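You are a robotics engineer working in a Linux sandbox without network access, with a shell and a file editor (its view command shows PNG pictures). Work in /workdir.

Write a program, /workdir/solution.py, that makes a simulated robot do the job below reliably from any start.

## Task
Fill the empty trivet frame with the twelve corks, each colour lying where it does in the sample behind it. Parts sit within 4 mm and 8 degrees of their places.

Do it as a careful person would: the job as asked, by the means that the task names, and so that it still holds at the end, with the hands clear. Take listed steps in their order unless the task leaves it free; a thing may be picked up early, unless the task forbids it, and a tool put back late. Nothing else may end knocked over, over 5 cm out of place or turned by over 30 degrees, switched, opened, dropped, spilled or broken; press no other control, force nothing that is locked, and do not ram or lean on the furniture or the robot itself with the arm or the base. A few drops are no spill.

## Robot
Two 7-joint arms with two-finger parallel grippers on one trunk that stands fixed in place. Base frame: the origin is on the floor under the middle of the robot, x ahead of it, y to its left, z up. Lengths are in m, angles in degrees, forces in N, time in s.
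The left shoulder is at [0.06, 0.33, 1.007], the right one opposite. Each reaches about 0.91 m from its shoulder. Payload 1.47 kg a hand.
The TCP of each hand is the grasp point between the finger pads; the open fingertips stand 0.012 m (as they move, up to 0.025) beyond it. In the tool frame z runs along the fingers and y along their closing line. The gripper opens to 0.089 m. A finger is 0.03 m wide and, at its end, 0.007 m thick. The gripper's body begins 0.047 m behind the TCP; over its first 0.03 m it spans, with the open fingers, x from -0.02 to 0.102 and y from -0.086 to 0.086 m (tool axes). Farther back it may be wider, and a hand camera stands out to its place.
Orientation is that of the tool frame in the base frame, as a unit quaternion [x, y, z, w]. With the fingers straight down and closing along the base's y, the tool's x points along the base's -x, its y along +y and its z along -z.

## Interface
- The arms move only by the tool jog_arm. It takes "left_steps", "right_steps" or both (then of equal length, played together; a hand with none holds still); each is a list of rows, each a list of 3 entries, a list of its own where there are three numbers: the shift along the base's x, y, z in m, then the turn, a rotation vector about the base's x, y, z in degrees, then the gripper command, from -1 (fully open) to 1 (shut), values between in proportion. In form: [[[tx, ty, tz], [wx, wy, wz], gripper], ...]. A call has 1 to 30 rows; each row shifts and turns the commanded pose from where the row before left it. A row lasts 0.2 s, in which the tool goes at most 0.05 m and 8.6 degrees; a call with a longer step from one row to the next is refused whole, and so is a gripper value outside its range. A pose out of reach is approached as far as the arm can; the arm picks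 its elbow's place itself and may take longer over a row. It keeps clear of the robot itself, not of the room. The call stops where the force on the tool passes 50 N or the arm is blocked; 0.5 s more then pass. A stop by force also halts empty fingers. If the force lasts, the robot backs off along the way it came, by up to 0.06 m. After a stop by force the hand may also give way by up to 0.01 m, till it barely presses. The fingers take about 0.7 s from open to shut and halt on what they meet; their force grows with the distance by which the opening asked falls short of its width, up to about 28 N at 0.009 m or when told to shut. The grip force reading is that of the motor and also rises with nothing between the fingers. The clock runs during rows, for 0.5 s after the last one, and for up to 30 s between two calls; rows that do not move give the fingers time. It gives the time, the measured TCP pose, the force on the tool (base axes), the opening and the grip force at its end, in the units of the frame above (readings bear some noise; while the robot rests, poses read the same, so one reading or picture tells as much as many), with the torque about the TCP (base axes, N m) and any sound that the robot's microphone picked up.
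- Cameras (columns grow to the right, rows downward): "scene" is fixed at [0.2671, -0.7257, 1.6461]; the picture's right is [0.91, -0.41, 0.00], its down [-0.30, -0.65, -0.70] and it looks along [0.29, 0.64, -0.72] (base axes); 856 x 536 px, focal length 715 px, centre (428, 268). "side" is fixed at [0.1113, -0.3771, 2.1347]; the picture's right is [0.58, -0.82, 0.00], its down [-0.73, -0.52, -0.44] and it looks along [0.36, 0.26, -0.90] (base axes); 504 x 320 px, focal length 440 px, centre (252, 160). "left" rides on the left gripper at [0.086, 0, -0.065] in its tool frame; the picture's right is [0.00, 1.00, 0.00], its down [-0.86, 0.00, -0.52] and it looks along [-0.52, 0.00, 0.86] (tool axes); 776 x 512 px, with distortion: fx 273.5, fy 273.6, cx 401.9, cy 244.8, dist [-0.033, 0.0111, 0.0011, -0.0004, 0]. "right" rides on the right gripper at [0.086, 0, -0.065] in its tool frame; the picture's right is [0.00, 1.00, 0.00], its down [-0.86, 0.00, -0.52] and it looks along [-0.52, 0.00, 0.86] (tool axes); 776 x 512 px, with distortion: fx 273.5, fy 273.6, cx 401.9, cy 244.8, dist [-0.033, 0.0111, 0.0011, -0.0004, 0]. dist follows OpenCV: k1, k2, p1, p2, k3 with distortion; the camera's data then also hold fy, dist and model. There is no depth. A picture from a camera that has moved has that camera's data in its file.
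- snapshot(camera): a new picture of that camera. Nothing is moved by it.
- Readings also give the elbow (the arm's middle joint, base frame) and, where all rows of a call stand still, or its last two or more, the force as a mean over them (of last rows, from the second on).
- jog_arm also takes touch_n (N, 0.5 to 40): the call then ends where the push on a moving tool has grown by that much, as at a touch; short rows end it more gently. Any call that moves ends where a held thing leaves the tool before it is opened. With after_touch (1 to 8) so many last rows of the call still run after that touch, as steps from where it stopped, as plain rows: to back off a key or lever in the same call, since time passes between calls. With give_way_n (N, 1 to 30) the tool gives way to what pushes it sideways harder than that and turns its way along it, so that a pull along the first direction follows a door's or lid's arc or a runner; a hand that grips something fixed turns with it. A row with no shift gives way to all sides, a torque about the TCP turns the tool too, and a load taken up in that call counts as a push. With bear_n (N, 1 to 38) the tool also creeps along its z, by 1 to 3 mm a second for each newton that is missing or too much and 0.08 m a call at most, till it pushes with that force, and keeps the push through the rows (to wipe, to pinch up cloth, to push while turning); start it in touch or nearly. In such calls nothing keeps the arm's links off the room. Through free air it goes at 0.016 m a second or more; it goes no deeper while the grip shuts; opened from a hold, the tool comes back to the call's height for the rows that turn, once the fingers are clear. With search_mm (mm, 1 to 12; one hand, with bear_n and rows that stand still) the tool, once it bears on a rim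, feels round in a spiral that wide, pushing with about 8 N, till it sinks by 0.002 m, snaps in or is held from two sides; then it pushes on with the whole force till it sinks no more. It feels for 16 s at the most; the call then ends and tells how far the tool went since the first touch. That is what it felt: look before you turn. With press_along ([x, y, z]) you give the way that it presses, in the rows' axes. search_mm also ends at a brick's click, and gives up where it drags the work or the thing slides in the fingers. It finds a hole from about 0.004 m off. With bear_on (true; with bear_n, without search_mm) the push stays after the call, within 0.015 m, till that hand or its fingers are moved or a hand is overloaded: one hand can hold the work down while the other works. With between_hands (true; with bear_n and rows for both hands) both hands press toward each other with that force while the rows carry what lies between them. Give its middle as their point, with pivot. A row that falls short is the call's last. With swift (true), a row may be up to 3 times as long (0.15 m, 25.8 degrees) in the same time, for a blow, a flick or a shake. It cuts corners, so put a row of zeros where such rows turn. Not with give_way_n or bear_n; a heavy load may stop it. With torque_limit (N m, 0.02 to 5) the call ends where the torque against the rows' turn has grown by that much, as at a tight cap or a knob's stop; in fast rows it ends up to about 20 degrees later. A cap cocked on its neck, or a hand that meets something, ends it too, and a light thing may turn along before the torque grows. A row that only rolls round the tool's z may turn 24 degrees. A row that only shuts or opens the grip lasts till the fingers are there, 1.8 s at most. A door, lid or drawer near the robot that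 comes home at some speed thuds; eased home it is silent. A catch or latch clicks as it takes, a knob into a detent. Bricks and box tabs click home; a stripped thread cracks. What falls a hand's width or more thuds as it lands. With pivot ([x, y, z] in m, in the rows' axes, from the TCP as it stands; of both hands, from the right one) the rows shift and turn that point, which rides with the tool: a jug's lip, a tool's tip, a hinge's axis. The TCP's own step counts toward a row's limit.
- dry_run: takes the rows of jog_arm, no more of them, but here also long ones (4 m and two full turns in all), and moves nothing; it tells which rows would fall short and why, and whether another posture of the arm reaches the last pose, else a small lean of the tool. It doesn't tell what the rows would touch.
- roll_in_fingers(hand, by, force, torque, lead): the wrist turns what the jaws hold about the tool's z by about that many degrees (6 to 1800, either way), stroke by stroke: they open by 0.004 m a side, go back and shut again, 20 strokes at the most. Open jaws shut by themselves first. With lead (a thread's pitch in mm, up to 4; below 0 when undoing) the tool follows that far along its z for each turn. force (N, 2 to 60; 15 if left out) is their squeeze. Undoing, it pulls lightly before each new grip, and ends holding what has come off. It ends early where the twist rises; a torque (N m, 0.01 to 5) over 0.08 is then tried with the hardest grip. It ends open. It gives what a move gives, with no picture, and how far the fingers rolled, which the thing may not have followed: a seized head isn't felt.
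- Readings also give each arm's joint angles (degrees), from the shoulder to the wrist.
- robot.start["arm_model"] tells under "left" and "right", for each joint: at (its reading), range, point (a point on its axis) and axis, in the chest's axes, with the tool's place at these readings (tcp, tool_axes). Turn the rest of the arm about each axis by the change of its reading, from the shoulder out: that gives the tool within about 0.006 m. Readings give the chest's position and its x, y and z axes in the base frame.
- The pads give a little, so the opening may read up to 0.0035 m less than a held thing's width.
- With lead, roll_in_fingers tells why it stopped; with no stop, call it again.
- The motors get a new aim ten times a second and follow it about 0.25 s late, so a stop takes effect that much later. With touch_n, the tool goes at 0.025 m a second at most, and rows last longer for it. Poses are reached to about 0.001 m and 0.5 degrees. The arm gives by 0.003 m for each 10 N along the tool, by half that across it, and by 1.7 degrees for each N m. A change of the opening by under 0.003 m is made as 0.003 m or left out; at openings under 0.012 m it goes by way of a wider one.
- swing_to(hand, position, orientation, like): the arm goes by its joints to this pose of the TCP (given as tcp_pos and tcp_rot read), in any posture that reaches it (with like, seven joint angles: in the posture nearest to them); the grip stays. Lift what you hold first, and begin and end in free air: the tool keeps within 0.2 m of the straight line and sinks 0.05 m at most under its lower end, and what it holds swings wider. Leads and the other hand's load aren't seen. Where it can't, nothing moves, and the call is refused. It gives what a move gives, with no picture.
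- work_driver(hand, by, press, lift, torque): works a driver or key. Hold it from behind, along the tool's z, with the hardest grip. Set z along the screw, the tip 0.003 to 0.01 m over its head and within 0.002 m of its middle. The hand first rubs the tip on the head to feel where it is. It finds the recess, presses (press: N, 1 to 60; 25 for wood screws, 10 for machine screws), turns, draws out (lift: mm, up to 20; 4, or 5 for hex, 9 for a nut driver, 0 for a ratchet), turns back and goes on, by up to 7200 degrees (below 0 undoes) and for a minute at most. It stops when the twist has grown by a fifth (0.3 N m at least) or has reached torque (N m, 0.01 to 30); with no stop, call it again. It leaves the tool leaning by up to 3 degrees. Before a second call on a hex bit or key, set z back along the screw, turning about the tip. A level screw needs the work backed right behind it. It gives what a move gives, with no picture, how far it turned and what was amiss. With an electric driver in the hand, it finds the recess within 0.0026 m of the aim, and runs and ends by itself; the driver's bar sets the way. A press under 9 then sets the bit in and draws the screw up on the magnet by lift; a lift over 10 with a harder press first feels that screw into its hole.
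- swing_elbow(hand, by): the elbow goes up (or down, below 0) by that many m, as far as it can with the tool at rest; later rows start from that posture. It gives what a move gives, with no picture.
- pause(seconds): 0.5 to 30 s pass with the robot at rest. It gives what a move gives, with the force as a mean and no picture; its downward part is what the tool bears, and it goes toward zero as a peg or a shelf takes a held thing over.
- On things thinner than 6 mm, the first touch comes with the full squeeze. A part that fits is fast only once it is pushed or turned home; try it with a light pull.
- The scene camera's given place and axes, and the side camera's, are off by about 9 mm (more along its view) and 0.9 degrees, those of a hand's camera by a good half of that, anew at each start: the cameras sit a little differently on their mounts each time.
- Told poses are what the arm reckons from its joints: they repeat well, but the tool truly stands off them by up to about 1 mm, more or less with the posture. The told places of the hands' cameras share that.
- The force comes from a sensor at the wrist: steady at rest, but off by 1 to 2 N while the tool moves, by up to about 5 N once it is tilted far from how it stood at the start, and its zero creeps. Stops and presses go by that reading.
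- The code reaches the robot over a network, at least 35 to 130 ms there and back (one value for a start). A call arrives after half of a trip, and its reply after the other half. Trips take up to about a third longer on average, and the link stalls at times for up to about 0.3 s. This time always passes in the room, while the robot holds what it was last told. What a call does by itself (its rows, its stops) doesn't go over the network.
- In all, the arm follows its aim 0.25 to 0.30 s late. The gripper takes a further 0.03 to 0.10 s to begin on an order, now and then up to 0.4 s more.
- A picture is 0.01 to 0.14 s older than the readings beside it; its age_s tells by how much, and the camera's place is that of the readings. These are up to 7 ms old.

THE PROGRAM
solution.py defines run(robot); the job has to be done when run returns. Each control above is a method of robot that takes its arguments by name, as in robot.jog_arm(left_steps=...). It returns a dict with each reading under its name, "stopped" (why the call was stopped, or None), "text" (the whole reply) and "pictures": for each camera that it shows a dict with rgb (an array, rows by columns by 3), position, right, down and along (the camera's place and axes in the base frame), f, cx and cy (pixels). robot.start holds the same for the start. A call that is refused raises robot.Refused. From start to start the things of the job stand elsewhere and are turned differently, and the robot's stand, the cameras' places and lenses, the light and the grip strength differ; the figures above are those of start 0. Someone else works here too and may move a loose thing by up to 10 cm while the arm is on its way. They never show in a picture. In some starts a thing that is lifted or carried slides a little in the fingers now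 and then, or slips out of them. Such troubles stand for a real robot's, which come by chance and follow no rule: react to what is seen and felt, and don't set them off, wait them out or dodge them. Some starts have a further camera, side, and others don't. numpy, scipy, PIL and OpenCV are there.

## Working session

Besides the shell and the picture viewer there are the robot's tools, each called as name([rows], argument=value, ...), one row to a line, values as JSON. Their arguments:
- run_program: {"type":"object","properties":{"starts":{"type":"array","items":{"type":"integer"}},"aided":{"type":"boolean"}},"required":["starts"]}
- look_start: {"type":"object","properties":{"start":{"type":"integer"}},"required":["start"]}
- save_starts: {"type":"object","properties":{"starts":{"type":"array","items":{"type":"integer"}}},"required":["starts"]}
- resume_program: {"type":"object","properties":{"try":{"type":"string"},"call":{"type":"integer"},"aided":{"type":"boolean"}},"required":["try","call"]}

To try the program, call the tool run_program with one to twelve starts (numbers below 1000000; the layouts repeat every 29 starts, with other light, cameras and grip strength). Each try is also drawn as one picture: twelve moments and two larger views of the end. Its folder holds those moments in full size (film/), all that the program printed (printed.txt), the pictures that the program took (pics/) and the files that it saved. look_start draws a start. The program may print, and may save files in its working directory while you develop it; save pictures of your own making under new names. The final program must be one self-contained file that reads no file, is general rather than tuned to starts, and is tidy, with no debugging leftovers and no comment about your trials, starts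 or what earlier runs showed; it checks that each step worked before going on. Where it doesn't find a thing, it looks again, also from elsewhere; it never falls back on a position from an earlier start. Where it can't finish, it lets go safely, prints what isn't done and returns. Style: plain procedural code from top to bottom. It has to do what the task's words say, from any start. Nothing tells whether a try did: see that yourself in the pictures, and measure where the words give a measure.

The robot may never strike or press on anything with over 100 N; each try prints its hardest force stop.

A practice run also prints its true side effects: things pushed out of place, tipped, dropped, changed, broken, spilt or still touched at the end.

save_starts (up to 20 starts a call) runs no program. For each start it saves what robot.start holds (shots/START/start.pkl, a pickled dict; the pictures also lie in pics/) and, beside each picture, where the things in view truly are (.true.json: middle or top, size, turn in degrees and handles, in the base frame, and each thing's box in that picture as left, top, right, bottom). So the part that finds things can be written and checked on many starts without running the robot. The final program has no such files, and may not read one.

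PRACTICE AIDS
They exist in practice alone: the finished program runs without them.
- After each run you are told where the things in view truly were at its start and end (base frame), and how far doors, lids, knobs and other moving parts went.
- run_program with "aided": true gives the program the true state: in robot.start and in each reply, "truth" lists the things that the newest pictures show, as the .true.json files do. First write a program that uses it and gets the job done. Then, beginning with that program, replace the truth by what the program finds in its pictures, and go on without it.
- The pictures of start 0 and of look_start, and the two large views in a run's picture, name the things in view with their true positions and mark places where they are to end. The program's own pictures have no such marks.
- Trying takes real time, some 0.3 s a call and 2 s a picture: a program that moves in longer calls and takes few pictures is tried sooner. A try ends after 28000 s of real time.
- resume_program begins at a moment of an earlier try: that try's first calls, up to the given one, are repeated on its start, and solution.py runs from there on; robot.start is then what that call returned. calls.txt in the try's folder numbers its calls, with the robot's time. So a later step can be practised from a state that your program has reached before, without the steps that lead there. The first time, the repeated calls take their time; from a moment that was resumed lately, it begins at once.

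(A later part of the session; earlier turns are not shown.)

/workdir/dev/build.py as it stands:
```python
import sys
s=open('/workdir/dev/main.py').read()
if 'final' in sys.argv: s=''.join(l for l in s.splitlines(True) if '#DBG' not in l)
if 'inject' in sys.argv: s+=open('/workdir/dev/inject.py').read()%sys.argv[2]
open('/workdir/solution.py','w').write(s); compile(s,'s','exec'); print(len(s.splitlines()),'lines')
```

View /workdir/dev/a.png

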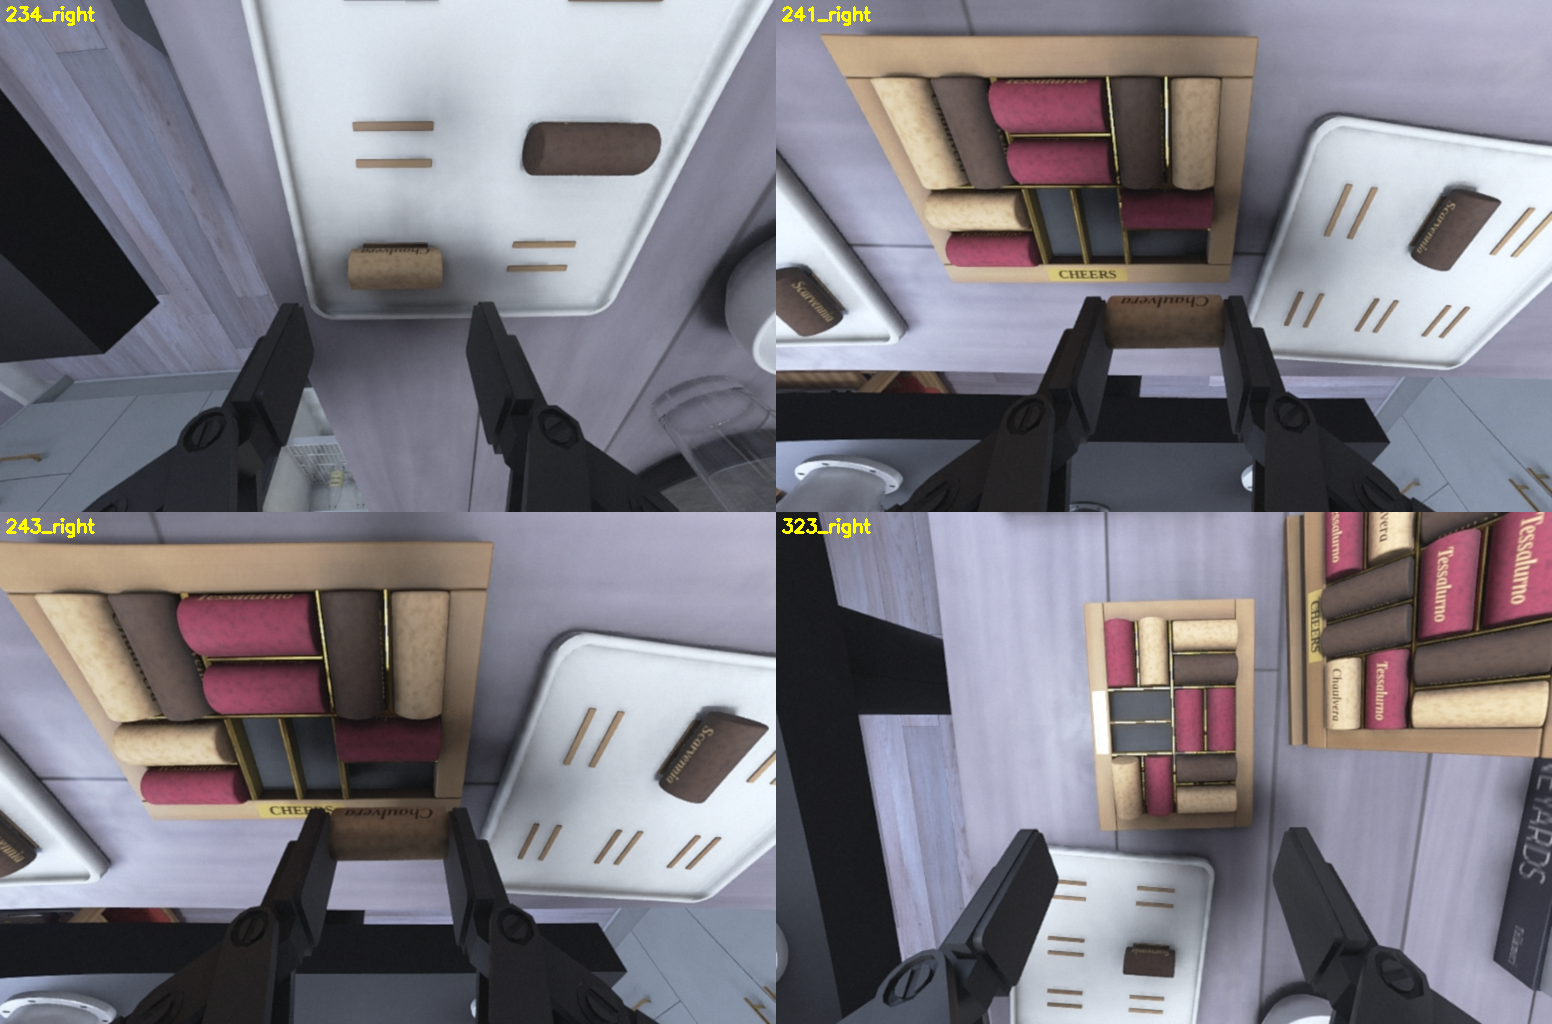

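run_program(starts=[918273], aided=true)

```text
start 918273: the program ran to its end; ended at 431 s after 256 calls; force stops 0; side effects: none; picture: runs/021_start918273/film.png
truly, at the start (base frame, m): trivet frame middle [0.537, -0.093, 0.771], turned -88.0 degrees; wine-stained cork middle [0.43, -0.314, 0.776], turned -95.0 degrees; pale cork middle [0.44, 0.243, 0.776], turned -88.0 degrees; dark cork middle [0.514, -0.321, 0.776], turned -95.0 degrees; dark cork middle [0.444, 0.119, 0.776], turned -88.0 degrees; pale cork middle [0.528, 0.122, 0.776], turned -88.0 degrees; wine-stained cork middle [0.524, 0.246, 0.776], turned -88.0 degrees; pale cork middle [0.425, -0.375, 0.776], turned -95.0 degrees; dark cork middle [0.436, -0.252, 0.776], turned -95.0 degrees; wine-stained cork middle [0.442, 0.181, 0.776], turned -88.0 degrees; wine-stained cork middle [0.508, -0.383, 0.776], turned -95.0 degrees; dark cork middle [0.526, 0.184, 0.776], turned -88.0 degrees; pale cork middle [0.52, -0.259, 0.776], turned -95.0 degrees; cork tray middle [0.484, 0.182, 0.766], turned -88.0 degrees; cork tray middle [0.472, -0.317, 0.766], turned -95.0 degrees; record brush middle [0.69, 0.25, 0.771], turned -98.0 degrees
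truly, at the end (base frame, m): trivet frame middle [0.537, -0.093, 0.771], turned -88.0 degrees; wine-stained cork middle [0.551, -0.092, 0.782], turned -178.0 degrees; pale cork middle [0.561, -0.027, 0.782], turned -89.0 degrees; dark cork middle [0.512, -0.106, 0.782], turned -88.0 degrees; dark cork middle [0.511, -0.081, 0.782], turned -89.0 degrees; pale cork middle [0.523, -0.041, 0.782], turned 2.0 degrees; wine-stained cork middle [0.575, -0.092, 0.782], turned 2.0 degrees; pale cork middle [0.565, -0.157, 0.782], turned -89.0 degrees; dark cork middle [0.564, -0.131, 0.782], turned -88.0 degrees; wine-stained cork middle [0.497, -0.042, 0.782], turned 1.0 degrees; wine-stained cork middle [0.526, -0.145, 0.782], turned -179.0 degrees; dark cork middle [0.562, -0.054, 0.782], turned -88.0 degrees; pale cork middle [0.5, -0.146, 0.782], turned -178.0 degrees; cork tray middle [0.472, -0.317, 0.766], turned -95.0 degrees; tumbler middle [0.68, -0.56, 0.806], turned -90.0 degrees; dip dish middle [0.67, -0.41, 0.78], turned -90.0 degrees
All twelve corks are seated as in the sample.
```

```bash
cd /workdir; cat dev/h9.py; python dev/h9.py 021 2>&1 | tail -20; grep -E "calibrated|LOWERED|PROBE" runs/021_start918273/log.txt | cut -c1-260; python - <<'E'
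import cv2,numpy as np
im=cv2.imread('/workdir/runs/020_start918273/pics/323_right.png')[220:340,300:480]
im2=cv2.imread('/workdir/runs/020_start918273/pics/321_right.png')
cv2.imwrite('/workdir/dev/a.png',cv2.resize(im,None,fx=5,fy=5,interpolation=cv2.INTER_CUBIC))
E
```

```text
import sys,re; sys.path.insert(0,'dev')
from L import *
R=[];S=[]
for run in sum((sorted(glob.glob('runs/'+a+'*')) for a in sys.argv[1:]),[]):
    L=load(run[5:]); T=open(run+'/log.txt').read().splitlines(); fr=[]
    for k,line in enumerate(T):
        w=line.split()
        if w[1]=='look': i=int(w[2])
        if w[1]=='frame': fr.append(np.array(re.findall(r'\[(.*?)\]',line)[0].split(),float))
        if 'cork?' in line and abs(L[i]['read'][L[i]['hand']+'_finger_gap']-.066)<.003: S.append((float(re.search(r'\] (\S+) \[',line)[1]),run[5:],i,w[2]))
        if w[1]=='LOWERED':
            slot=int(w[2]); l=L[i]; h=l['hand']; r=l['read']; p=np.array(r[h+'_tcp_pos']); tool=Rotation.from_quat(r[h+'_tcp_rot']).as_matrix()
            f=tr(l,'trivet frame')[0]; c=min((np.array(t['centre']) for t in tr(l,' cork')),key=lambda c:np.linalg.norm(c-p-tool@[0,0,.023]))
            tf=np.r_[f['centre'],fr[-2][3],0]; sp=M.slot_pose(tf,slot); ax=M.axes_of(sp)[:,0]
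            told=p+tool@[0,0,.0225]
            # error of the estimate as the hand experiences it
            e=lambda F:((M.slot_pose(F,slot)-sp)[:3]+c-told)@ax*1e3
            R.append((slot,e(fr[-2]),e(fr[-1]),float(w[4])-float(w[6]),h=='left'))
R=np.array(R)
for name,m in (('yaw0',np.isin(R[:,0],[2,3,6,7])),('10/11',R[:,0]>9),('yaw90',np.isin(R[:,0],[0,1,4,5,8,9]))):
    a=R[m]; print(name,'first',a[:,1].mean().round(2),a[:,1].std().round(2),'hover',a[:,2].mean().round(2),a[:,2].std().round(2),'avg',a[:,1:3].mean(1).std().round(2),'early',a[a[:,3]>3][:,:3].round(1).tolist())
print(sorted(S)[:8])
yaw0 first 0.44 0.45 hover 0.61 0.26 avg 0.35 early [[3.0, 0.5, 0.8]]
10/11 first 0.4 0.19 hover -0.0 0.1 avg 0.14 early []
yaw90 first 0.09 0.47 hover 0.2 0.34 avg 0.4 early []
[(0.78, '021_start918273', 15, 'wine'), (0.8, '021_start918273', 30, 'dark'), (0.8, '021_start918273', 39, 'pale'), (0.81, '021_start918273', 21, 'pale'), (0.83, '021_start918273', 33, 'pale'), (0.87, '021_start918273', 36, 'wine'), (0.9, '021_start918273', 12, 'wine'), (0.9, '021_start918273', 42, 'dark')]
  19.1 calibrated right [ 5.4608 -3.6177  2.8797] [-0.0416 -0.0912 -0.3991] [ 0.5366 -0.0935  0.782   1.1087  0.    ] [array([1., 1., 1., 1.]), array([0.94, 0.79, 1.  , 0.58]), array([1., 1., 1., 1.])] [1.    0.725 1.   ] true [0.537, -0.093, 0.771, 2.0, 0]
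  36.1 calibrated left [-0.5739 -0.7455 -4.0476] [-0.0071 -0.2094 -0.1591] [ 0.5376 -0.0927  0.7831  1.694   0.    ] [array([1., 1., 1., 1.]), array([0.9 , 0.83, 0.62, 1.  ]), array([1.  , 0.88, 1.  , 1.  ])] [0.8625 0.7    1.    ] true [0.537, -0.093, 0.771, 
  84.4 LOWERED 0 to 2.7 planned 2.7 lean/tilt [10.  0.] held [-0.4485  0.     22.7922] axial -0.1
  92.4 PROBE 0 -0.3
 119.4 LOWERED 1 to 1.4 planned 1.0 lean/tilt [0. 0.] held [-0.5654 -0.     22.487 ] axial 0.4
 127.5 PROBE 1 -1.4
 152.3 LOWERED 2 to 0.2 planned 0.6 lean/tilt [0. 0.] held [ 0.6032 -0.     22.8505] axial -0.1
 160.4 PROBE 2 -0.7
 177.8 LOWERED 3 to 9.7 planned 0.6 lean/tilt [0. 0.] held [ 0.1857 -0.     22.9336] axial -0.3
 185.9 PROBE 3 -0.8
 206.1 LOWERED 4 to 2.4 planned 1.2 lean/tilt [0. 0.] held [ 0.7056  0.     22.2893] axial -0.3
 214.2 PROBE 4 -0.9
 236.4 LOWERED 5 to 2.1 planned 1.1 lean/tilt [0. 0.] held [-0.6794  0.     22.3547] axial 0.1
 244.4 PROBE 5 -0.5
 268.1 LOWERED 6 to -0.0 planned 0.9 lean/tilt [0. 0.] held [ 0.2565 -0.     22.5764] axial 0.1
 276.3 PROBE 6 -1.3
 294.1 LOWERED 7 to 1.5 planned 1.0 lean/tilt [0. 0.] held [-0.6    -0.     22.4781] axial 0.2
 302.6 PROBE 7 -1.6
 323.8 LOWERED 8 to 1.4 planned 1.3 lean/tilt [0. 0.] held [ 0.008  -0.     22.2342] axial -0.0
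 331.8 PROBE 8 -1.4
 352.8 LOWERED 9 to 0.2 planned 0.9 lean/tilt [0. 0.] held [-0.2708 -0.     22.5622] axial 0.6
 360.9 PROBE 9 -1.4
 378.5 LOWERED 10 to 9.3 planned 9.7 lean/tilt [0. 0.] held [-0.8586 -0.     22.7326] axial -0.0
 386.7 PROBE 10 -1.2
 409.0 LOWERED 11 to 9.2 planned 10.0 lean/tilt [0. 0.] held [-0.5426 -0.     22.4395] axial -0.7
 417.1 PROBE 11 -0.9
```

View /workdir/dev/a.png

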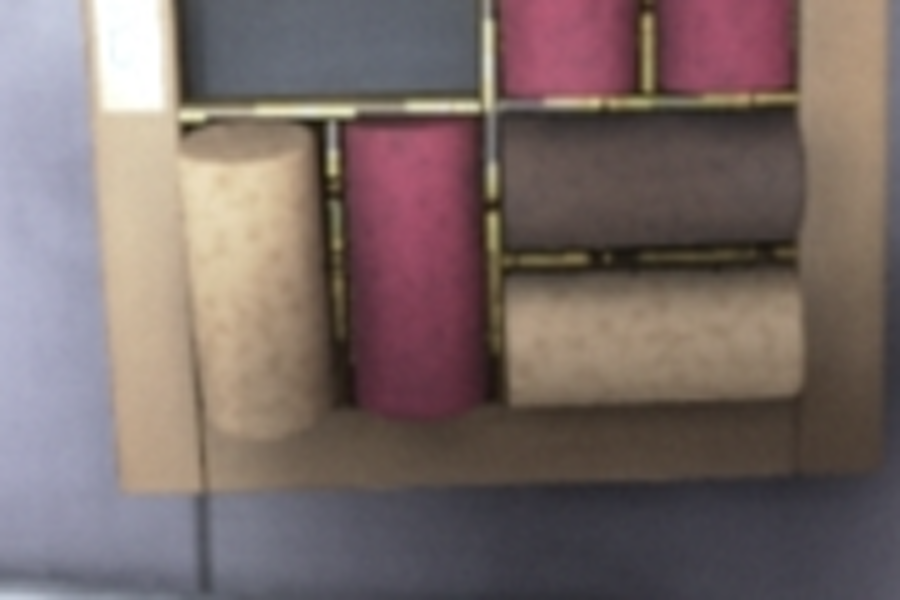

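```bash
cd /workdir; sed -n 204,216p runs/020_start918273/calls.txt | cut -c1-120; cat > solution.py <<'E'
import numpy as np
from scipy.spatial.transform import Rotation
np.set_printoptions(precision=4,suppress=True)
def run(robot):
    s=robot.start; print({k:s.get(k) for k in ('stopped','right_tcp_pos','right_finger_gap','right_contact_force','right_ft_torque')})
    p=np.array(s['right_tcp_pos']); R=Rotation.from_quat(s['right_tcp_rot']).as_matrix()
    T=robot.snapshot(camera='right')['truth']
    c=min((t for t in T if t['name'].endswith('cork')),key=lambda t:np.linalg.norm(t['centre']-p))
    print(c['name'],c['centre'],c['yaw'],c.get('tilt'),'in tool mm',(c['centre']-p)@R*1e3,'tool y',R[:,1])
E
```

```text
204 345.4 s jog_arm
205 345.4 s snapshot
206 346.7 s jog_arm
207 346.8 s snapshot
208 348.2 s jog_arm
209 350.9 s jog_arm
210 351.9 s jog_arm
211 353.1 s jog_arm
212 354.4 s jog_arm
213 357.3 s jog_arm
214 358.3 s jog_arm
215 360.1 s jog_arm
216 362.2 s jog_arm
```

resume_program(try="020_start918273", call=209, aided=true)

```text
start 918273: the program ran to its end; ended at 351 s after 1 calls; force stops 0; side effects: ct cork is still touched; picture: runs/022_start918273/film.png
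truly, at the start (base frame, m): trivet frame middle [0.537, -0.093, 0.771], turned -88.0 degrees; wine-stained cork middle [0.43, -0.314, 0.776], turned -95.0 degrees; pale cork middle [0.44, 0.243, 0.776], turned -88.0 degrees; dark cork middle [0.514, -0.321, 0.776], turned -95.0 degrees; dark cork middle [0.444, 0.119, 0.776], turned -88.0 degrees; pale cork middle [0.528, 0.122, 0.776], turned -88.0 degrees; wine-stained cork middle [0.524, 0.246, 0.776], turned -88.0 degrees; pale cork middle [0.425, -0.375, 0.776], turned -95.0 degrees; dark cork middle [0.436, -0.252, 0.776], turned -95.0 degrees; wine-stained cork middle [0.442, 0.181, 0.776], turned -88.0 degrees; wine-stained cork middle [0.508, -0.383, 0.776], turned -95.0 degrees; dark cork middle [0.526, 0.184, 0.776], turned -88.0 degrees; pale cork middle [0.52, -0.259, 0.776], turned -95.0 degrees; cork tray middle [0.484, 0.182, 0.766], turned -88.0 degrees; cork tray middle [0.472, -0.317, 0.766], turned -95.0 degrees; record brush middle [0.69, 0.25, 0.771], turned -98.0 degrees
truly, at the end (base frame, m): trivet frame middle [0.537, -0.093, 0.771], turned -88.0 degrees; wine-stained cork middle [0.526, -0.145, 0.782], turned -179.0 degrees; pale cork middle [0.562, -0.028, 0.782], turned -88.0 degrees; dark cork middle [0.514, -0.321, 0.776], turned -95.0 degrees; dark cork middle [0.444, 0.119, 0.776], turned -88.0 degrees; pale cork middle [0.523, -0.041, 0.782], turned 1.0 degrees; wine-stained cork middle [0.575, -0.092, 0.782], turned 2.0 degrees; pale cork middle [0.5, -0.145, 0.79], turned -178.0 degrees; dark cork middle [0.564, -0.13, 0.782], turned -88.0 degrees; wine-stained cork middle [0.497, -0.042, 0.782], turned 1.0 degrees; wine-stained cork middle [0.55, -0.092, 0.782], turned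 -178.0 degrees; dark cork middle [0.562, -0.053, 0.782], turned -88.0 degrees; pale cork middle [0.565, -0.157, 0.782], turned -88.0 degrees; cork tray middle [0.472, -0.317, 0.766], turned -95.0 degrees; sample trivet middle [0.7, -0.018, 0.831], turned -86.0 degrees; dip dish middle [0.67, -0.41, 0.78], turned -90.0 degrees
{'stopped': "stopped in row 11 (right hand): the force on the tool changed by as much as was asked; the commanded pose now lies on the row's line, as far along as the tool got", 'right_tcp_pos': [0.4999, -0.1456, 0.8124], 'right_finger_gap': 0.0479, 'right_contact_force': [0.2, -0.8, 0.1], 'right_ft_torque': [0.12, 0.02, 0.0]}
pale cork [0.5, -0.145, 0.79] -178.0 89 in tool mm [ 0.1998 -0.4178 22.4035] tool y [ 0.02   -0.9998 -0.008 ]
```

```bash
cd /workdir; python dev/build.py final; cmp solution.py dev/final_b.py && echo same; python -c "
import random; random.seed(5); print([random.randrange(100,999999) for _ in range(12)])"
```

```text
954 lines
same
[653259, 267953, 777920, 376051, 833920, 724085, 988330, 882488, 775939, 683804, 967227, 555887]
```

run_program(starts=[1183,20417,35902,88140,131313,267853,375951,488240,555787,653259,777820,833820])

```text
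start 1183: the program ran to its end; ended at 410 s after 252 calls; force stops 0; side effects: none; picture: runs/023_start1183/film.png
truly, at the start (base frame, m): trivet frame middle [0.547, 0.015, 0.771], turned -90.0 degrees; wine-stained cork middle [0.457, -0.231, 0.776], turned -86.0 degrees; pale cork middle [0.45, 0.332, 0.776], turned -98.0 degrees; dark cork middle [0.541, -0.226, 0.776], turned -86.0 degrees; dark cork middle [0.433, 0.209, 0.776], turned -98.0 degrees; pale cork middle [0.516, 0.197, 0.776], turned -98.0 degrees; wine-stained cork middle [0.534, 0.32, 0.776], turned -98.0 degrees; pale cork middle [0.461, -0.293, 0.776], turned -86.0 degrees; dark cork middle [0.453, -0.169, 0.776], turned -86.0 degrees; wine-stained cork middle [0.442, 0.27, 0.776], turned -98.0 degrees; wine-stained cork middle [0.545, -0.288, 0.776], turned -86.0 degrees; dark cork middle [0.525, 0.258, 0.776], turned -98.0 degrees; pale cork middle [0.537, -0.164, 0.776], turned -86.0 degrees; cork tray middle [0.499, -0.228, 0.766], turned -86.0 degrees; cork tray middle [0.483, 0.264, 0.766], turned -98.0 degrees; foil capsule middle [0.819, -0.13, 0.978], turned 90.0 degrees
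truly, at the end (base frame, m): trivet frame middle [0.547, 0.015, 0.771], turned -90.0 degrees; wine-stained cork middle [0.56, 0.015, 0.782], turned 180.0 degrees; pale cork middle [0.534, 0.067, 0.782], turned 0.0 degrees; dark cork middle [0.573, -0.024, 0.782], turned -90.0 degrees; dark cork middle [0.521, 0.028, 0.782], turned -90.0 degrees; pale cork middle [0.573, 0.08, 0.782], turned -90.0 degrees; wine-stained cork middle [0.587, 0.015, 0.782], turned 0.0 degrees; pale cork middle [0.508, -0.037, 0.782], turned 180.0 degrees; dark cork middle [0.521, 0.002, 0.782], turned -90.0 degrees; wine-stained cork middle [0.509, 0.067, 0.782], turned 0.0 degrees; wine-stained cork middle [0.534, -0.037, 0.782], turned 180.0 degrees; dark cork middle [0.573, 0.053, 0.782], turned -91.0 degrees; pale cork middle [0.573, -0.05, 0.782], turned -90.0 degrees; cork tray middle [0.483, 0.264, 0.766], turned -98.0 degrees; tumbler middle [0.68, -0.46, 0.806], turned -90.0 degrees; cork tray middle [0.499, -0.228, 0.766], turned -86.0 degrees
truly, parts that move: middle table drawer slides from 0 (shut) to 330 (open) mm: 0 at the start, 0 to 0 on the way, 0 at the end
All twelve corks are seated as in the sample.

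start 20417: the program ran to its end; ended at 443 s after 254 calls; force stops 0; side effects: none; picture: runs/023_start20417/film.png
truly, at the start (base frame, m): trivet frame middle [0.657, -0.115, 0.771], turned -92.0 degrees; wine-stained cork middle [0.558, -0.35, 0.776], turned -89.0 degrees; pale cork middle [0.535, 0.177, 0.776], turned -89.0 degrees; dark cork middle [0.642, -0.349, 0.776], turned -89.0 degrees; dark cork middle [0.536, 0.053, 0.776], turned -89.0 degrees; pale cork middle [0.62, 0.054, 0.776], turned -89.0 degrees; wine-stained cork middle [0.619, 0.178, 0.776], turned -89.0 degrees; pale cork middle [0.559, -0.412, 0.776], turned -89.0 degrees; dark cork middle [0.557, -0.288, 0.776], turned -89.0 degrees; wine-stained cork middle [0.535, 0.115, 0.776], turned -89.0 degrees; wine-stained cork middle [0.643, -0.411, 0.776], turned -89.0 degrees; dark cork middle [0.619, 0.116, 0.776], turned -89.0 degrees; pale cork middle [0.641, -0.287, 0.776], turned -89.0 degrees; cork tray middle [0.577, 0.115, 0.766], turned -89.0 degrees; cork tray middle [0.6, -0.35, 0.766], turned -89.0 degrees
truly, at the end (base frame, m): trivet frame middle [0.657, -0.115, 0.771], turned -92.0 degrees; wine-stained cork middle [0.643, -0.166, 0.782], turned 178.0 degrees; pale cork middle [0.645, -0.062, 0.782], turned -2.0 degrees; dark cork middle [0.681, -0.155, 0.782], turned -92.0 degrees; dark cork middle [0.632, -0.101, 0.782], turned -92.0 degrees; pale cork middle [0.685, -0.051, 0.782], turned -92.0 degrees; wine-stained cork middle [0.62, -0.061, 0.782], turned -2.0 degrees; pale cork middle [0.681, -0.18, 0.782], turned -92.0 degrees; dark cork middle [0.684, -0.076, 0.782], turned -92.0 degrees; wine-stained cork middle [0.695, -0.116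, 0.782], turned -2.0 degrees; wine-stained cork middle [0.67, -0.115, 0.782], turned 179.0 degrees; dark cork middle [0.63, -0.126, 0.782], turned -92.0 degrees; pale cork middle [0.617, -0.165, 0.782], turned 178.0 degrees; cork tray middle [0.6, -0.35, 0.766], turned -89.0 degrees; dip dish middle [0.77, -0.46, 0.78], turned -90.0 degrees
All twelve corks are seated as in the sample.

start 35902: the program ran to its end; ended at 416 s after 254 calls; force stops 0; side effects: none; picture: runs/023_start35902/film.png
truly, at the start (base frame, m): trivet frame middle [0.697, -0.055, 0.771], turned -88.0 degrees; wine-stained cork middle [0.607, -0.307, 0.776], turned -91.0 degrees; pale cork middle [0.609, 0.252, 0.776], turned -94.0 degrees; dark cork middle [0.691, -0.309, 0.776], turned -91.0 degrees; dark cork middle [0.601, 0.128, 0.776], turned -94.0 degrees; pale cork middle [0.685, 0.123, 0.776], turned -94.0 degrees; wine-stained cork middle [0.692, 0.247, 0.776], turned -94.0 degrees; pale cork middle [0.606, -0.369, 0.776], turned -91.0 degrees; dark cork middle [0.609, -0.245, 0.776], turned -91.0 degrees; wine-stained cork middle [0.605, 0.19, 0.776], turned -94.0 degrees; wine-stained cork middle [0.689, -0.371, 0.776], turned -91.0 degrees; dark cork middle [0.689, 0.185, 0.776], turned -94.0 degrees; pale cork middle [0.692, -0.247, 0.776], turned -91.0 degrees; cork tray middle [0.649, -0.308, 0.766], turned -91.0 degrees; cork tray middle [0.647, 0.188, 0.766], turned -94.0 degrees; dip dish middle [0.82, -0.41, 0.78], turned -90.0 degrees
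truly, at the end (base frame, m): trivet frame middle [0.697, -0.055, 0.771], turned -88.0 degrees; wine-stained cork middle [0.709, -0.054, 0.782], turned -178.0 degrees; pale cork middle [0.682, -0.004, 0.782], turned 2.0 degrees; dark cork middle [0.672, -0.069, 0.782], turned -88.0 degrees; dark cork middle [0.671, -0.043, 0.782], turned -88.0 degrees; pale cork middle [0.72, 0.01, 0.782], turned -88.0 degrees; wine-stained cork middle [0.656, -0.005, 0.782], turned 2.0 degrees; pale cork middle [0.726, -0.119, 0.782], turned -88.0 degrees; dark cork middle [0.724, -0.092, 0.782], turned -88.0 degrees; wine-stained cork middle [0.735, -0.053, 0.782], turned 2.0 degrees; wine-stained cork middle [0.686, -0.107, 0.782], turned -178.0 degrees; dark cork middle [0.721, -0.014, 0.782], turned -88.0 degrees; pale cork middle [0.66, -0.109, 0.782], turned -178.0 degrees; cork tray middle [0.649, -0.308, 0.766], turned -91.0 degrees; cork tray middle [0.647, 0.188, 0.766], turned -94.0 degrees
truly, parts that move: middle table drawer slides from 0 (shut) to 330 (open) mm: 0 at the start, 0 to 0 on the way, 0 at the end
All twelve corks are seated as in the sample.

start 88140: the program ran to its end; ended at 406 s after 250 calls; force stops 0; side effects: none; picture: runs/023_start88140/film.png
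truly, at the start (base frame, m): trivet frame middle [0.59, -0.093, 0.771], turned -92.0 degrees; wine-stained cork middle [0.508, -0.31, 0.776], turned -90.0 degrees; pale cork middle [0.506, 0.225, 0.776], turned -86.0 degrees; dark cork middle [0.592, -0.31, 0.776], turned -90.0 degrees; dark cork middle [0.515, 0.102, 0.776], turned -86.0 degrees; pale cork middle [0.599, 0.108, 0.776], turned -86.0 degrees; wine-stained cork middle [0.59, 0.231, 0.776], turned -86.0 degrees; pale cork middle [0.508, -0.372, 0.776], turned -90.0 degrees; dark cork middle [0.508, -0.248, 0.776], turned -90.0 degrees; wine-stained cork middle [0.511, 0.163, 0.776], turned -86.0 degrees; wine-stained cork middle [0.592, -0.372, 0.776], turned -90.0 degrees; dark cork middle [0.595, 0.169, 0.776], turned -86.0 degrees; pale cork middle [0.592, -0.248, 0.776], turned -90.0 degrees; cork tray middle [0.553, 0.166, 0.766], turned -86.0 degrees; cork tray middle [0.55, -0.31, 0.766], turned -90.0 degrees; sample trivet middle [0.757, -0.022, 0.831], turned -78.0 degrees
truly, at the end (base frame, m): trivet frame middle [0.59, -0.093, 0.771], turned -92.0 degrees; wine-stained cork middle [0.576, -0.144, 0.782], turned 178.0 degrees; pale cork middle [0.618, -0.029, 0.782], turned -92.0 degrees; dark cork middle [0.615, -0.132, 0.782], turned -92.0 degrees; dark cork middle [0.617, -0.055, 0.782], turned -92.0 degrees; pale cork middle [0.579, -0.04, 0.782], turned -2.0 degrees; wine-stained cork middle [0.603, -0.093, 0.782], turned -2.0 degrees; pale cork middle [0.55, -0.144, 0.782], turned 178.0 degrees; dark cork middle [0.564, -0.104, 0.782], turned -92.0 degrees; wine-stained cork middle [0.553, -0.04, 0.782], turned -2.0 degrees; wine-stained cork middle [0.629, -0.094, 0.782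], turned 178.0 degrees; dark cork middle [0.565, -0.079, 0.782], turned -91.0 degrees; pale cork middle [0.614, -0.158, 0.782], turned -92.0 degrees; cork tray middle [0.55, -0.31, 0.766], turned -90.0 degrees; dip dish middle [0.72, -0.41, 0.78], turned -90.0 degrees; tumbler middle [0.73, -0.56, 0.806], turned -90.0 degrees
All twelve corks are seated as in the sample.

start 131313: the program ran to its end; ended at 432 s after 254 calls; force stops 0; side effects: none; picture: runs/023_start131313/film.png
truly, at the start (base frame, m): trivet frame middle [0.657, -0.115, 0.771], turned -92.0 degrees; wine-stained cork middle [0.558, -0.35, 0.776], turned -89.0 degrees; pale cork middle [0.535, 0.177, 0.776], turned -89.0 degrees; dark cork middle [0.642, -0.349, 0.776], turned -89.0 degrees; dark cork middle [0.536, 0.053, 0.776], turned -89.0 degrees; pale cork middle [0.62, 0.054, 0.776], turned -89.0 degrees; wine-stained cork middle [0.619, 0.178, 0.776], turned -89.0 degrees; pale cork middle [0.559, -0.412, 0.776], turned -89.0 degrees; dark cork middle [0.557, -0.288, 0.776], turned -89.0 degrees; wine-stained cork middle [0.535, 0.115, 0.776], turned -89.0 degrees; wine-stained cork middle [0.643, -0.411, 0.776], turned -89.0 degrees; dark cork middle [0.619, 0.116, 0.776], turned -89.0 degrees; pale cork middle [0.641, -0.287, 0.776], turned -89.0 degrees; cork tray middle [0.6, -0.35, 0.766], turned -89.0 degrees; cork tray middle [0.577, 0.115, 0.766], turned -89.0 degrees
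truly, at the end (base frame, m): trivet frame middle [0.657, -0.115, 0.771], turned -92.0 degrees; wine-stained cork middle [0.67, -0.115, 0.782], turned 178.0 degrees; pale cork middle [0.646, -0.062, 0.782], turned -2.0 degrees; dark cork middle [0.684, -0.076, 0.782], turned -91.0 degrees; dark cork middle [0.631, -0.101, 0.782], turned -93.0 degrees; pale cork middle [0.685, -0.05, 0.782], turned -92.0 degrees; wine-stained cork middle [0.62, -0.061, 0.782], turned -2.0 degrees; pale cork middle [0.681, -0.18, 0.782], turned -92.0 degrees; dark cork middle [0.682, -0.155, 0.782], turned -92.0 degrees; wine-stained cork middle [0.696, -0.116, 0.782], turned -2.0 degrees; wine-stained cork middle [0.642, -0.166, 0.782], turned 179.0 degrees; dark cork middle [0.631, -0.127, 0.782], turned -92.0 degrees; pale cork middle [0.617, -0.166, 0.782], turned 178.0 degrees; cork tray middle [0.6, -0.35, 0.766], turned -89.0 degrees; dip dish middle [0.77, -0.46, 0.78], turned -90.0 degrees
truly, parts that move: left table drawer slides from 0 (shut) to 330 (open) mm: 0 at the start, 0 to 0 on the way, 0 at the end; middle table drawer slides from 0 (shut) to 330 (open) mm: 0 at the start, 0 to 0 on the way, 0 at the end
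All twelve corks are seated as in the sample.

start 267853: the program ran to its end; ended at 423 s after 260 calls; force stops 0; side effects: none; picture: runs/023_start267853/film.png
truly, at the start (base frame, m): trivet frame middle [0.59, -0.093, 0.771], turned -92.0 degrees; wine-stained cork middle [0.508, -0.31, 0.776], turned -90.0 degrees; pale cork middle [0.506, 0.225, 0.776], turned -86.0 degrees; dark cork middle [0.592, -0.31, 0.776], turned -90.0 degrees; dark cork middle [0.515, 0.102, 0.776], turned -86.0 degrees; pale cork middle [0.599, 0.108, 0.776], turned -86.0 degrees; wine-stained cork middle [0.59, 0.231, 0.776], turned -86.0 degrees; pale cork middle [0.508, -0.372, 0.776], turned -90.0 degrees; dark cork middle [0.508, -0.248, 0.776], turned -90.0 degrees; wine-stained cork middle [0.511, 0.163, 0.776], turned -86.0 degrees; wine-stained cork middle [0.592, -0.372, 0.776], turned -90.0 degrees; dark cork middle [0.595, 0.169, 0.776], turned -86.0 degrees; pale cork middle [0.592, -0.248, 0.776], turned -90.0 degrees; cork tray middle [0.553, 0.166, 0.766], turned -86.0 degrees; cork tray middle [0.55, -0.31, 0.766], turned -90.0 degrees; sample trivet middle [0.757, -0.022, 0.831], turned -78.0 degrees
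truly, at the end (base frame, m): trivet frame middle [0.59, -0.093, 0.771], turned -92.0 degrees; wine-stained cork middle [0.576, -0.144, 0.782], turned 179.0 degrees; pale cork middle [0.618, -0.028, 0.782], turned -92.0 degrees; dark cork middle [0.615, -0.132, 0.782], turned -92.0 degrees; dark cork middle [0.564, -0.078, 0.782], turned -92.0 degrees; pale cork middle [0.579, -0.041, 0.782], turned -2.0 degrees; wine-stained cork middle [0.604, -0.093, 0.782], turned -1.0 degrees; pale cork middle [0.55, -0.143, 0.782], turned 178.0 degrees; dark cork middle [0.564, -0.104, 0.782], turned -92.0 degrees; wine-stained cork middle [0.553, -0.04, 0.782], turned -1.0 degrees; wine-stained cork middle [0.628, -0.094, 0.782], turned 178.0 degrees; dark cork middle [0.617, -0.055, 0.782], turned -91.0 degrees; pale cork middle [0.614, -0.158, 0.782], turned -91.0 degrees; cork tray middle [0.55, -0.31, 0.766], turned -90.0 degrees; dip dish middle [0.72, -0.41, 0.78], turned -90.0 degrees; tumbler middle [0.73, -0.56, 0.806], turned -90.0 degrees
All twelve corks are seated as in the sample.

start 375951: the program ran to its end; ended at 428 s after 254 calls; force stops 0; side effects: none; picture: runs/023_start375951/film.png
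truly, at the start (base frame, m): trivet frame middle [0.701, -0.082, 0.771], turned -91.0 degrees; wine-stained cork middle [0.604, -0.32, 0.776], turned -93.0 degrees; pale cork middle [0.578, 0.215, 0.776], turned -81.0 degrees; dark cork middle [0.688, -0.324, 0.776], turned -93.0 degrees; dark cork middle [0.597, 0.093, 0.776], turned -81.0 degrees; pale cork middle [0.68, 0.106, 0.776], turned -81.0 degrees; wine-stained cork middle [0.661, 0.228, 0.776], turned -81.0 degrees; pale cork middle [0.6, -0.382, 0.776], turned -93.0 degrees; dark cork middle [0.607, -0.258, 0.776], turned -93.0 degrees; wine-stained cork middle [0.587, 0.154, 0.776], turned -81.0 degrees; wine-stained cork middle [0.684, -0.386, 0.776], turned -93.0 degrees; dark cork middle [0.67, 0.167, 0.776], turned -81.0 degrees; pale cork middle [0.691, -0.262, 0.776], turned -93.0 degrees; cork tray middle [0.629, 0.16, 0.766], turned -81.0 degrees
truly, at the end (base frame, m): trivet frame middle [0.701, -0.082, 0.771], turned -91.0 degrees; wine-stained cork middle [0.715, -0.082, 0.782], turned 179.0 degrees; pale cork middle [0.69, -0.03, 0.782], turned -1.0 degrees; dark cork middle [0.675, -0.095, 0.782], turned -91.0 degrees; dark cork middle [0.728, -0.045, 0.782], turned -91.0 degrees; pale cork middle [0.729, -0.018, 0.782], turned -91.0 degrees; wine-stained cork middle [0.663, -0.03, 0.782], turned -1.0 degrees; pale cork middle [0.661, -0.133, 0.782], turned 179.0 degrees; dark cork middle [0.726, -0.121, 0.782], turned -91.0 degrees; wine-stained cork middle [0.74, -0.083, 0.782], turned 0.0 degrees; wine-stained cork middle [0.687, -0.134, 0.782], turned 179.0 degrees; dark cork middle [0.676, -0.069, 0.782], turned -91.0 degrees; pale cork middle [0.725, -0.148, 0.782], turned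 -91.0 degrees; cork tray middle [0.646, -0.322, 0.766], turned -93.0 degrees
truly, parts that move: middle table drawer slides from 0 (shut) to 330 (open) mm: 0 at the start, 0 to 0 on the way, 0 at the end
All twelve corks are seated as in the sample.

start 488240: the program ran to its end; ended at 432 s after 254 calls; force stops 0; side effects: none; picture: runs/023_start488240/film.png
truly, at the start (base frame, m): trivet frame middle [0.69, -0.02, 0.771], turned -90.0 degrees; wine-stained cork middle [0.604, -0.254, 0.776], turned -89.0 degrees; pale cork middle [0.619, 0.269, 0.776], turned -85.0 degrees; dark cork middle [0.688, -0.253, 0.776], turned -89.0 degrees; dark cork middle [0.629, 0.146, 0.776], turned -85.0 degrees; pale cork middle [0.713, 0.153, 0.776], turned -85.0 degrees; wine-stained cork middle [0.703, 0.276, 0.776], turned -85.0 degrees; pale cork middle [0.605, -0.316, 0.776], turned -89.0 degrees; dark cork middle [0.603, -0.192, 0.776], turned -89.0 degrees; wine-stained cork middle [0.624, 0.208, 0.776], turned -85.0 degrees; wine-stained cork middle [0.689, -0.315, 0.776], turned -89.0 degrees; dark cork middle [0.708, 0.215, 0.776], turned -85.0 degrees; pale cork middle [0.687, -0.191, 0.776], turned -89.0 degrees; cork tray middle [0.666, 0.211, 0.766], turned -85.0 degrees
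truly, at the end (base frame, m): trivet frame middle [0.69, -0.02, 0.771], turned -90.0 degrees; wine-stained cork middle [0.677, -0.072, 0.782], turned 180.0 degrees; pale cork middle [0.677, 0.031, 0.782], turned 0.0 degrees; dark cork middle [0.716, -0.059, 0.782], turned -90.0 degrees; dark cork middle [0.664, -0.008, 0.782], turned -90.0 degrees; pale cork middle [0.716, 0.044, 0.782], turned -90.0 degrees; wine-stained cork middle [0.652, 0.031, 0.782], turned 0.0 degrees; pale cork middle [0.652, -0.072, 0.782], turned 180.0 degrees; dark cork middle [0.664, -0.034, 0.782], turned -90.0 degrees; wine-stained cork middle [0.728, -0.02, 0.782], turned 0.0 degrees; wine-stained cork middle [0.703, -0.02, 0.782], turned -179.0 degrees; dark cork middle [0.716, 0.018, 0.782], turned -90.0 degrees; pale cork middle [0.716, -0.085, 0.782], turned -90.0 degrees; cork tray middle [0.646, -0.253, 0.766], turned -89.0 degrees; cork tray middle [0.666, 0.211, 0.766], turned -85.0 degrees
truly, parts that move: middle table drawer slides from 0 (shut) to 330 (open) mm: 0 at the start, 0 to 0 on the way, 0 at the end
All twelve corks are seated as in the sample.

start 555787: the program ran to its end; ended at 400 s after 248 calls; force stops 0; side effects: none; picture: runs/023_start555787/film.png
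truly, at the start (base frame, m): trivet frame middle [0.69, 0.03, 0.771], turned -90.0 degrees; wine-stained cork middle [0.601, -0.221, 0.776], turned -89.0 degrees; pale cork middle [0.579, 0.345, 0.776], turned -89.0 degrees; dark cork middle [0.685, -0.219, 0.776], turned -89.0 degrees; dark cork middle [0.581, 0.221, 0.776], turned -89.0 degrees; pale cork middle [0.665, 0.222, 0.776], turned -89.0 degrees; wine-stained cork middle [0.663, 0.346, 0.776], turned -89.0 degrees; pale cork middle [0.602, -0.283, 0.776], turned -89.0 degrees; dark cork middle [0.6, -0.159, 0.776], turned -89.0 degrees; wine-stained cork middle [0.58, 0.283, 0.776], turned -89.0 degrees; wine-stained cork middle [0.686, -0.281, 0.776], turned -89.0 degrees; dark cork middle [0.664, 0.284, 0.776], turned -89.0 degrees; pale cork middle [0.684, -0.157, 0.776], turned -89.0 degrees; cork tray middle [0.643, -0.22, 0.766], turned -89.0 degrees; cork tray middle [0.622, 0.283, 0.766], turned -89.0 degrees
truly, at the end (base frame, m): trivet frame middle [0.69, 0.03, 0.771], turned -90.0 degrees; wine-stained cork middle [0.678, -0.022, 0.782], turned 180.0 degrees; pale cork middle [0.677, 0.082, 0.782], turned 0.0 degrees; dark cork middle [0.716, -0.008, 0.782], turned -90.0 degrees; dark cork middle [0.664, 0.043, 0.782], turned -90.0 degrees; pale cork middle [0.716, 0.094, 0.782], turned -90.0 degrees; wine-stained cork middle [0.651, 0.082, 0.782], turned 0.0 degrees; pale cork middle [0.716, -0.035, 0.782], turned -90.0 degrees; dark cork middle [0.664, 0.018, 0.782], turned -90.0 degrees; wine-stained cork middle [0.703, 0.03, 0.782], turned -1.0 degrees; wine-stained cork middle [0.729, 0.03, 0.782], turned -179.0 degrees; dark cork middle [0.716, 0.068, 0.782], turned -90.0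 degrees; pale cork middle [0.652, -0.022, 0.782], turned -180.0 degrees; cork tray middle [0.622, 0.283, 0.766], turned -89.0 degrees; cork tray middle [0.643, -0.22, 0.766], turned -89.0 degrees
truly, parts that move: middle table drawer slides from 0 (shut) to 330 (open) mm: 0 at the start, 0 to 0 on the way, 0 at the end
All twelve corks are seated as in the sample.

start 653259: the program ran to its end; ended at 422 s after 250 calls; force stops 0; side effects: none; picture: runs/023_start653259/film.png
truly, at the start (base frame, m): trivet frame middle [0.69, -0.12, 0.771], turned -90.0 degrees; wine-stained cork middle [0.608, -0.377, 0.776], turned -92.0 degrees; pale cork middle [0.602, 0.187, 0.776], turned -96.0 degrees; dark cork middle [0.692, -0.38, 0.776], turned -92.0 degrees; dark cork middle [0.588, 0.064, 0.776], turned -96.0 degrees; pale cork middle [0.672, 0.054, 0.776], turned -96.0 degrees; wine-stained cork middle [0.686, 0.178, 0.776], turned -96.0 degrees; pale cork middle [0.606, -0.439, 0.776], turned -92.0 degrees; dark cork middle [0.611, -0.315, 0.776], turned -92.0 degrees; wine-stained cork middle [0.595, 0.125, 0.776], turned -96.0 degrees; wine-stained cork middle [0.69, -0.442, 0.776], turned -92.0 degrees; dark cork middle [0.679, 0.116, 0.776], turned -96.0 degrees; pale cork middle [0.695, -0.318, 0.776], turned -92.0 degrees; cork tray middle [0.637, 0.121, 0.766], turned -96.0 degrees; record brush middle [0.84, 0.2, 0.771], turned -98.0 degrees; sample trivet middle [0.852, -0.073, 0.831], turned -80.0 degrees
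truly, at the end (base frame, m): trivet frame middle [0.69, -0.12, 0.771], turned -90.0 degrees; wine-stained cork middle [0.678, -0.172, 0.782], turned 180.0 degrees; pale cork middle [0.678, -0.068, 0.782], turned 0.0 degrees; dark cork middle [0.664, -0.133, 0.782], turned -90.0 degrees; dark cork middle [0.716, -0.159, 0.782], turned -90.0 degrees; pale cork middle [0.716, -0.055, 0.782], turned -90.0 degrees; wine-stained cork middle [0.652, -0.068, 0.782], turned 0.0 degrees; pale cork middle [0.652, -0.172, 0.782], turned 180.0 degrees; dark cork middle [0.716, -0.081, 0.782], turned -90.0 degrees; wine-stained cork middle [0.729, -0.12, 0.782], turned -180.0 degrees; wine-stained cork middle [0.704, -0.12, 0.782], turned 180.0 degrees; dark cork middle [0.664, -0.107, 0.782], turned -90.0 degrees; pale cork middle [0.716, -0.185, 0.782], turned -90.0 degrees; cork tray middle [0.65, -0.379, 0.766], turned -92.0 degrees
All twelve corks are seated as in the sample.

start 777820: the program ran to its end; ended at 414 s after 252 calls; force stops 0; side effects: none; picture: runs/023_start777820/film.png
truly, at the start (base frame, m): trivet frame middle [0.738, 0.04, 0.771], turned -91.0 degrees; wine-stained cork middle [0.649, -0.217, 0.776], turned -93.0 degrees; pale cork middle [0.635, 0.33, 0.776], turned -89.0 degrees; dark cork middle [0.733, -0.221, 0.776], turned -93.0 degrees; dark cork middle [0.638, 0.206, 0.776], turned -89.0 degrees; pale cork middle [0.722, 0.208, 0.776], turned -89.0 degrees; wine-stained cork middle [0.719, 0.332, 0.776], turned -89.0 degrees; pale cork middle [0.646, -0.279, 0.776], turned -93.0 degrees; dark cork middle [0.652, -0.156, 0.776], turned -93.0 degrees; wine-stained cork middle [0.637, 0.268, 0.776],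 turned -89.0 degrees; wine-stained cork middle [0.73, -0.283, 0.776], turned -93.0 degrees; dark cork middle [0.721, 0.27, 0.776], turned -89.0 degrees; pale cork middle [0.736, -0.159, 0.776], turned -93.0 degrees; cork tray middle [0.679, 0.269, 0.766], turned -89.0 degrees
truly, at the end (base frame, m): trivet frame middle [0.738, 0.04, 0.771], turned -91.0 degrees; wine-stained cork middle [0.751, 0.039, 0.782], turned 179.0 degrees; pale cork middle [0.765, 0.105, 0.782], turned -91.0 degrees; dark cork middle [0.712, 0.028, 0.782], turned -90.0 degrees; dark cork middle [0.713, 0.054, 0.782], turned -91.0 degrees; pale cork middle [0.727, 0.092, 0.782], turned -1.0 degrees; wine-stained cork middle [0.776, 0.039, 0.782], turned -1.0 degrees; pale cork middle [0.698, -0.012, 0.782], turned 179.0 degrees; dark cork middle [0.764, 0.001, 0.782], turned -91.0 degrees; wine-stained cork middle [0.7, 0.093, 0.782], turned -1.0 degrees; wine-stained cork middle [0.724, -0.012, 0.782], turned 179.0 degrees; dark cork middle [0.765, 0.079, 0.782], turned -91.0 degrees; pale cork middle [0.763, -0.026, 0.782], turned -91.0 degrees; cork tray middle [0.679, 0.269, 0.766], turned -89.0 degrees
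truly, parts that move: middle table drawer slides from 0 (shut) to 330 (open) mm: 0 at the start, 0 to 0 on the way, 0 at the end
All twelve corks are seated as in the sample.

start 833820: the program ran to its end; ended at 429 s after 254 calls; force stops 0; side effects: none; picture: runs/023_start833820/film.png
truly, at the start (base frame, m): trivet frame middle [0.687, -0.055, 0.771], turned -88.0 degrees; wine-stained cork middle [0.605, -0.313, 0.776], turned -88.0 degrees; pale cork middle [0.598, 0.245, 0.776], turned -91.0 degrees; dark cork middle [0.689, -0.309, 0.776], turned -88.0 degrees; dark cork middle [0.595, 0.121, 0.776], turned -91.0 degrees; pale cork middle [0.679, 0.119, 0.776], turned -91.0 degrees; wine-stained cork middle [0.682, 0.243, 0.776], turned -91.0 degrees; pale cork middle [0.608, -0.375, 0.776], turned -88.0 degrees; dark cork middle [0.603, -0.251, 0.776], turned -88.0 degrees; wine-stained cork middle [0.596, 0.183, 0.776], turned -91.0 degrees; wine-stained cork middle [0.692, -0.371, 0.776], turned -88.0 degrees; dark cork middle [0.68, 0.181, 0.776], turned -91.0 degrees; pale cork middle [0.686, -0.247, 0.776], turned -88.0 degrees; cork tray middle [0.638, 0.182, 0.766], turned -91.0 degrees; cork tray middle [0.647, -0.311, 0.766], turned -88.0 degrees
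truly, at the end (base frame, m): trivet frame middle [0.687, -0.055, 0.771], turned -88.0 degrees; wine-stained cork middle [0.675, -0.107, 0.782], turned -179.0 degrees; pale cork middle [0.711, 0.01, 0.782], turned -88.0 degrees; dark cork middle [0.661, -0.068, 0.782], turned -89.0 degrees; dark cork middle [0.66, -0.043, 0.782], turned -89.0 degrees; pale cork middle [0.672, -0.003, 0.782], turned 1.0 degrees; wine-stained cork middle [0.647, -0.004, 0.782], turned 2.0 degrees; pale cork middle [0.714, -0.118, 0.782], turned -89.0 degrees; dark cork middle [0.714, -0.092, 0.782], turned -88.0 degrees; wine-stained cork middle [0.725, -0.054, 0.782], turned 2.0 degrees; wine-stained cork middle [0.7, -0.054, 0.782], turned -179.0 degrees; dark cork middle [0.712, -0.016, 0.782], turned -88.0 degrees; pale cork middle [0.649, -0.108, 0.782], turned -178.0 degrees; cork tray middle [0.647, -0.311, 0.766], turned -88.0 degrees; cork tray middle [0.638, 0.182, 0.766], turned -91.0 degrees
truly, parts that move: middle table drawer slides from 0 (shut) to 330 (open) mm: 0 at the start, 0 to 0 on the way, 0 at the end
All twelve corks are seated as in the sample.
```

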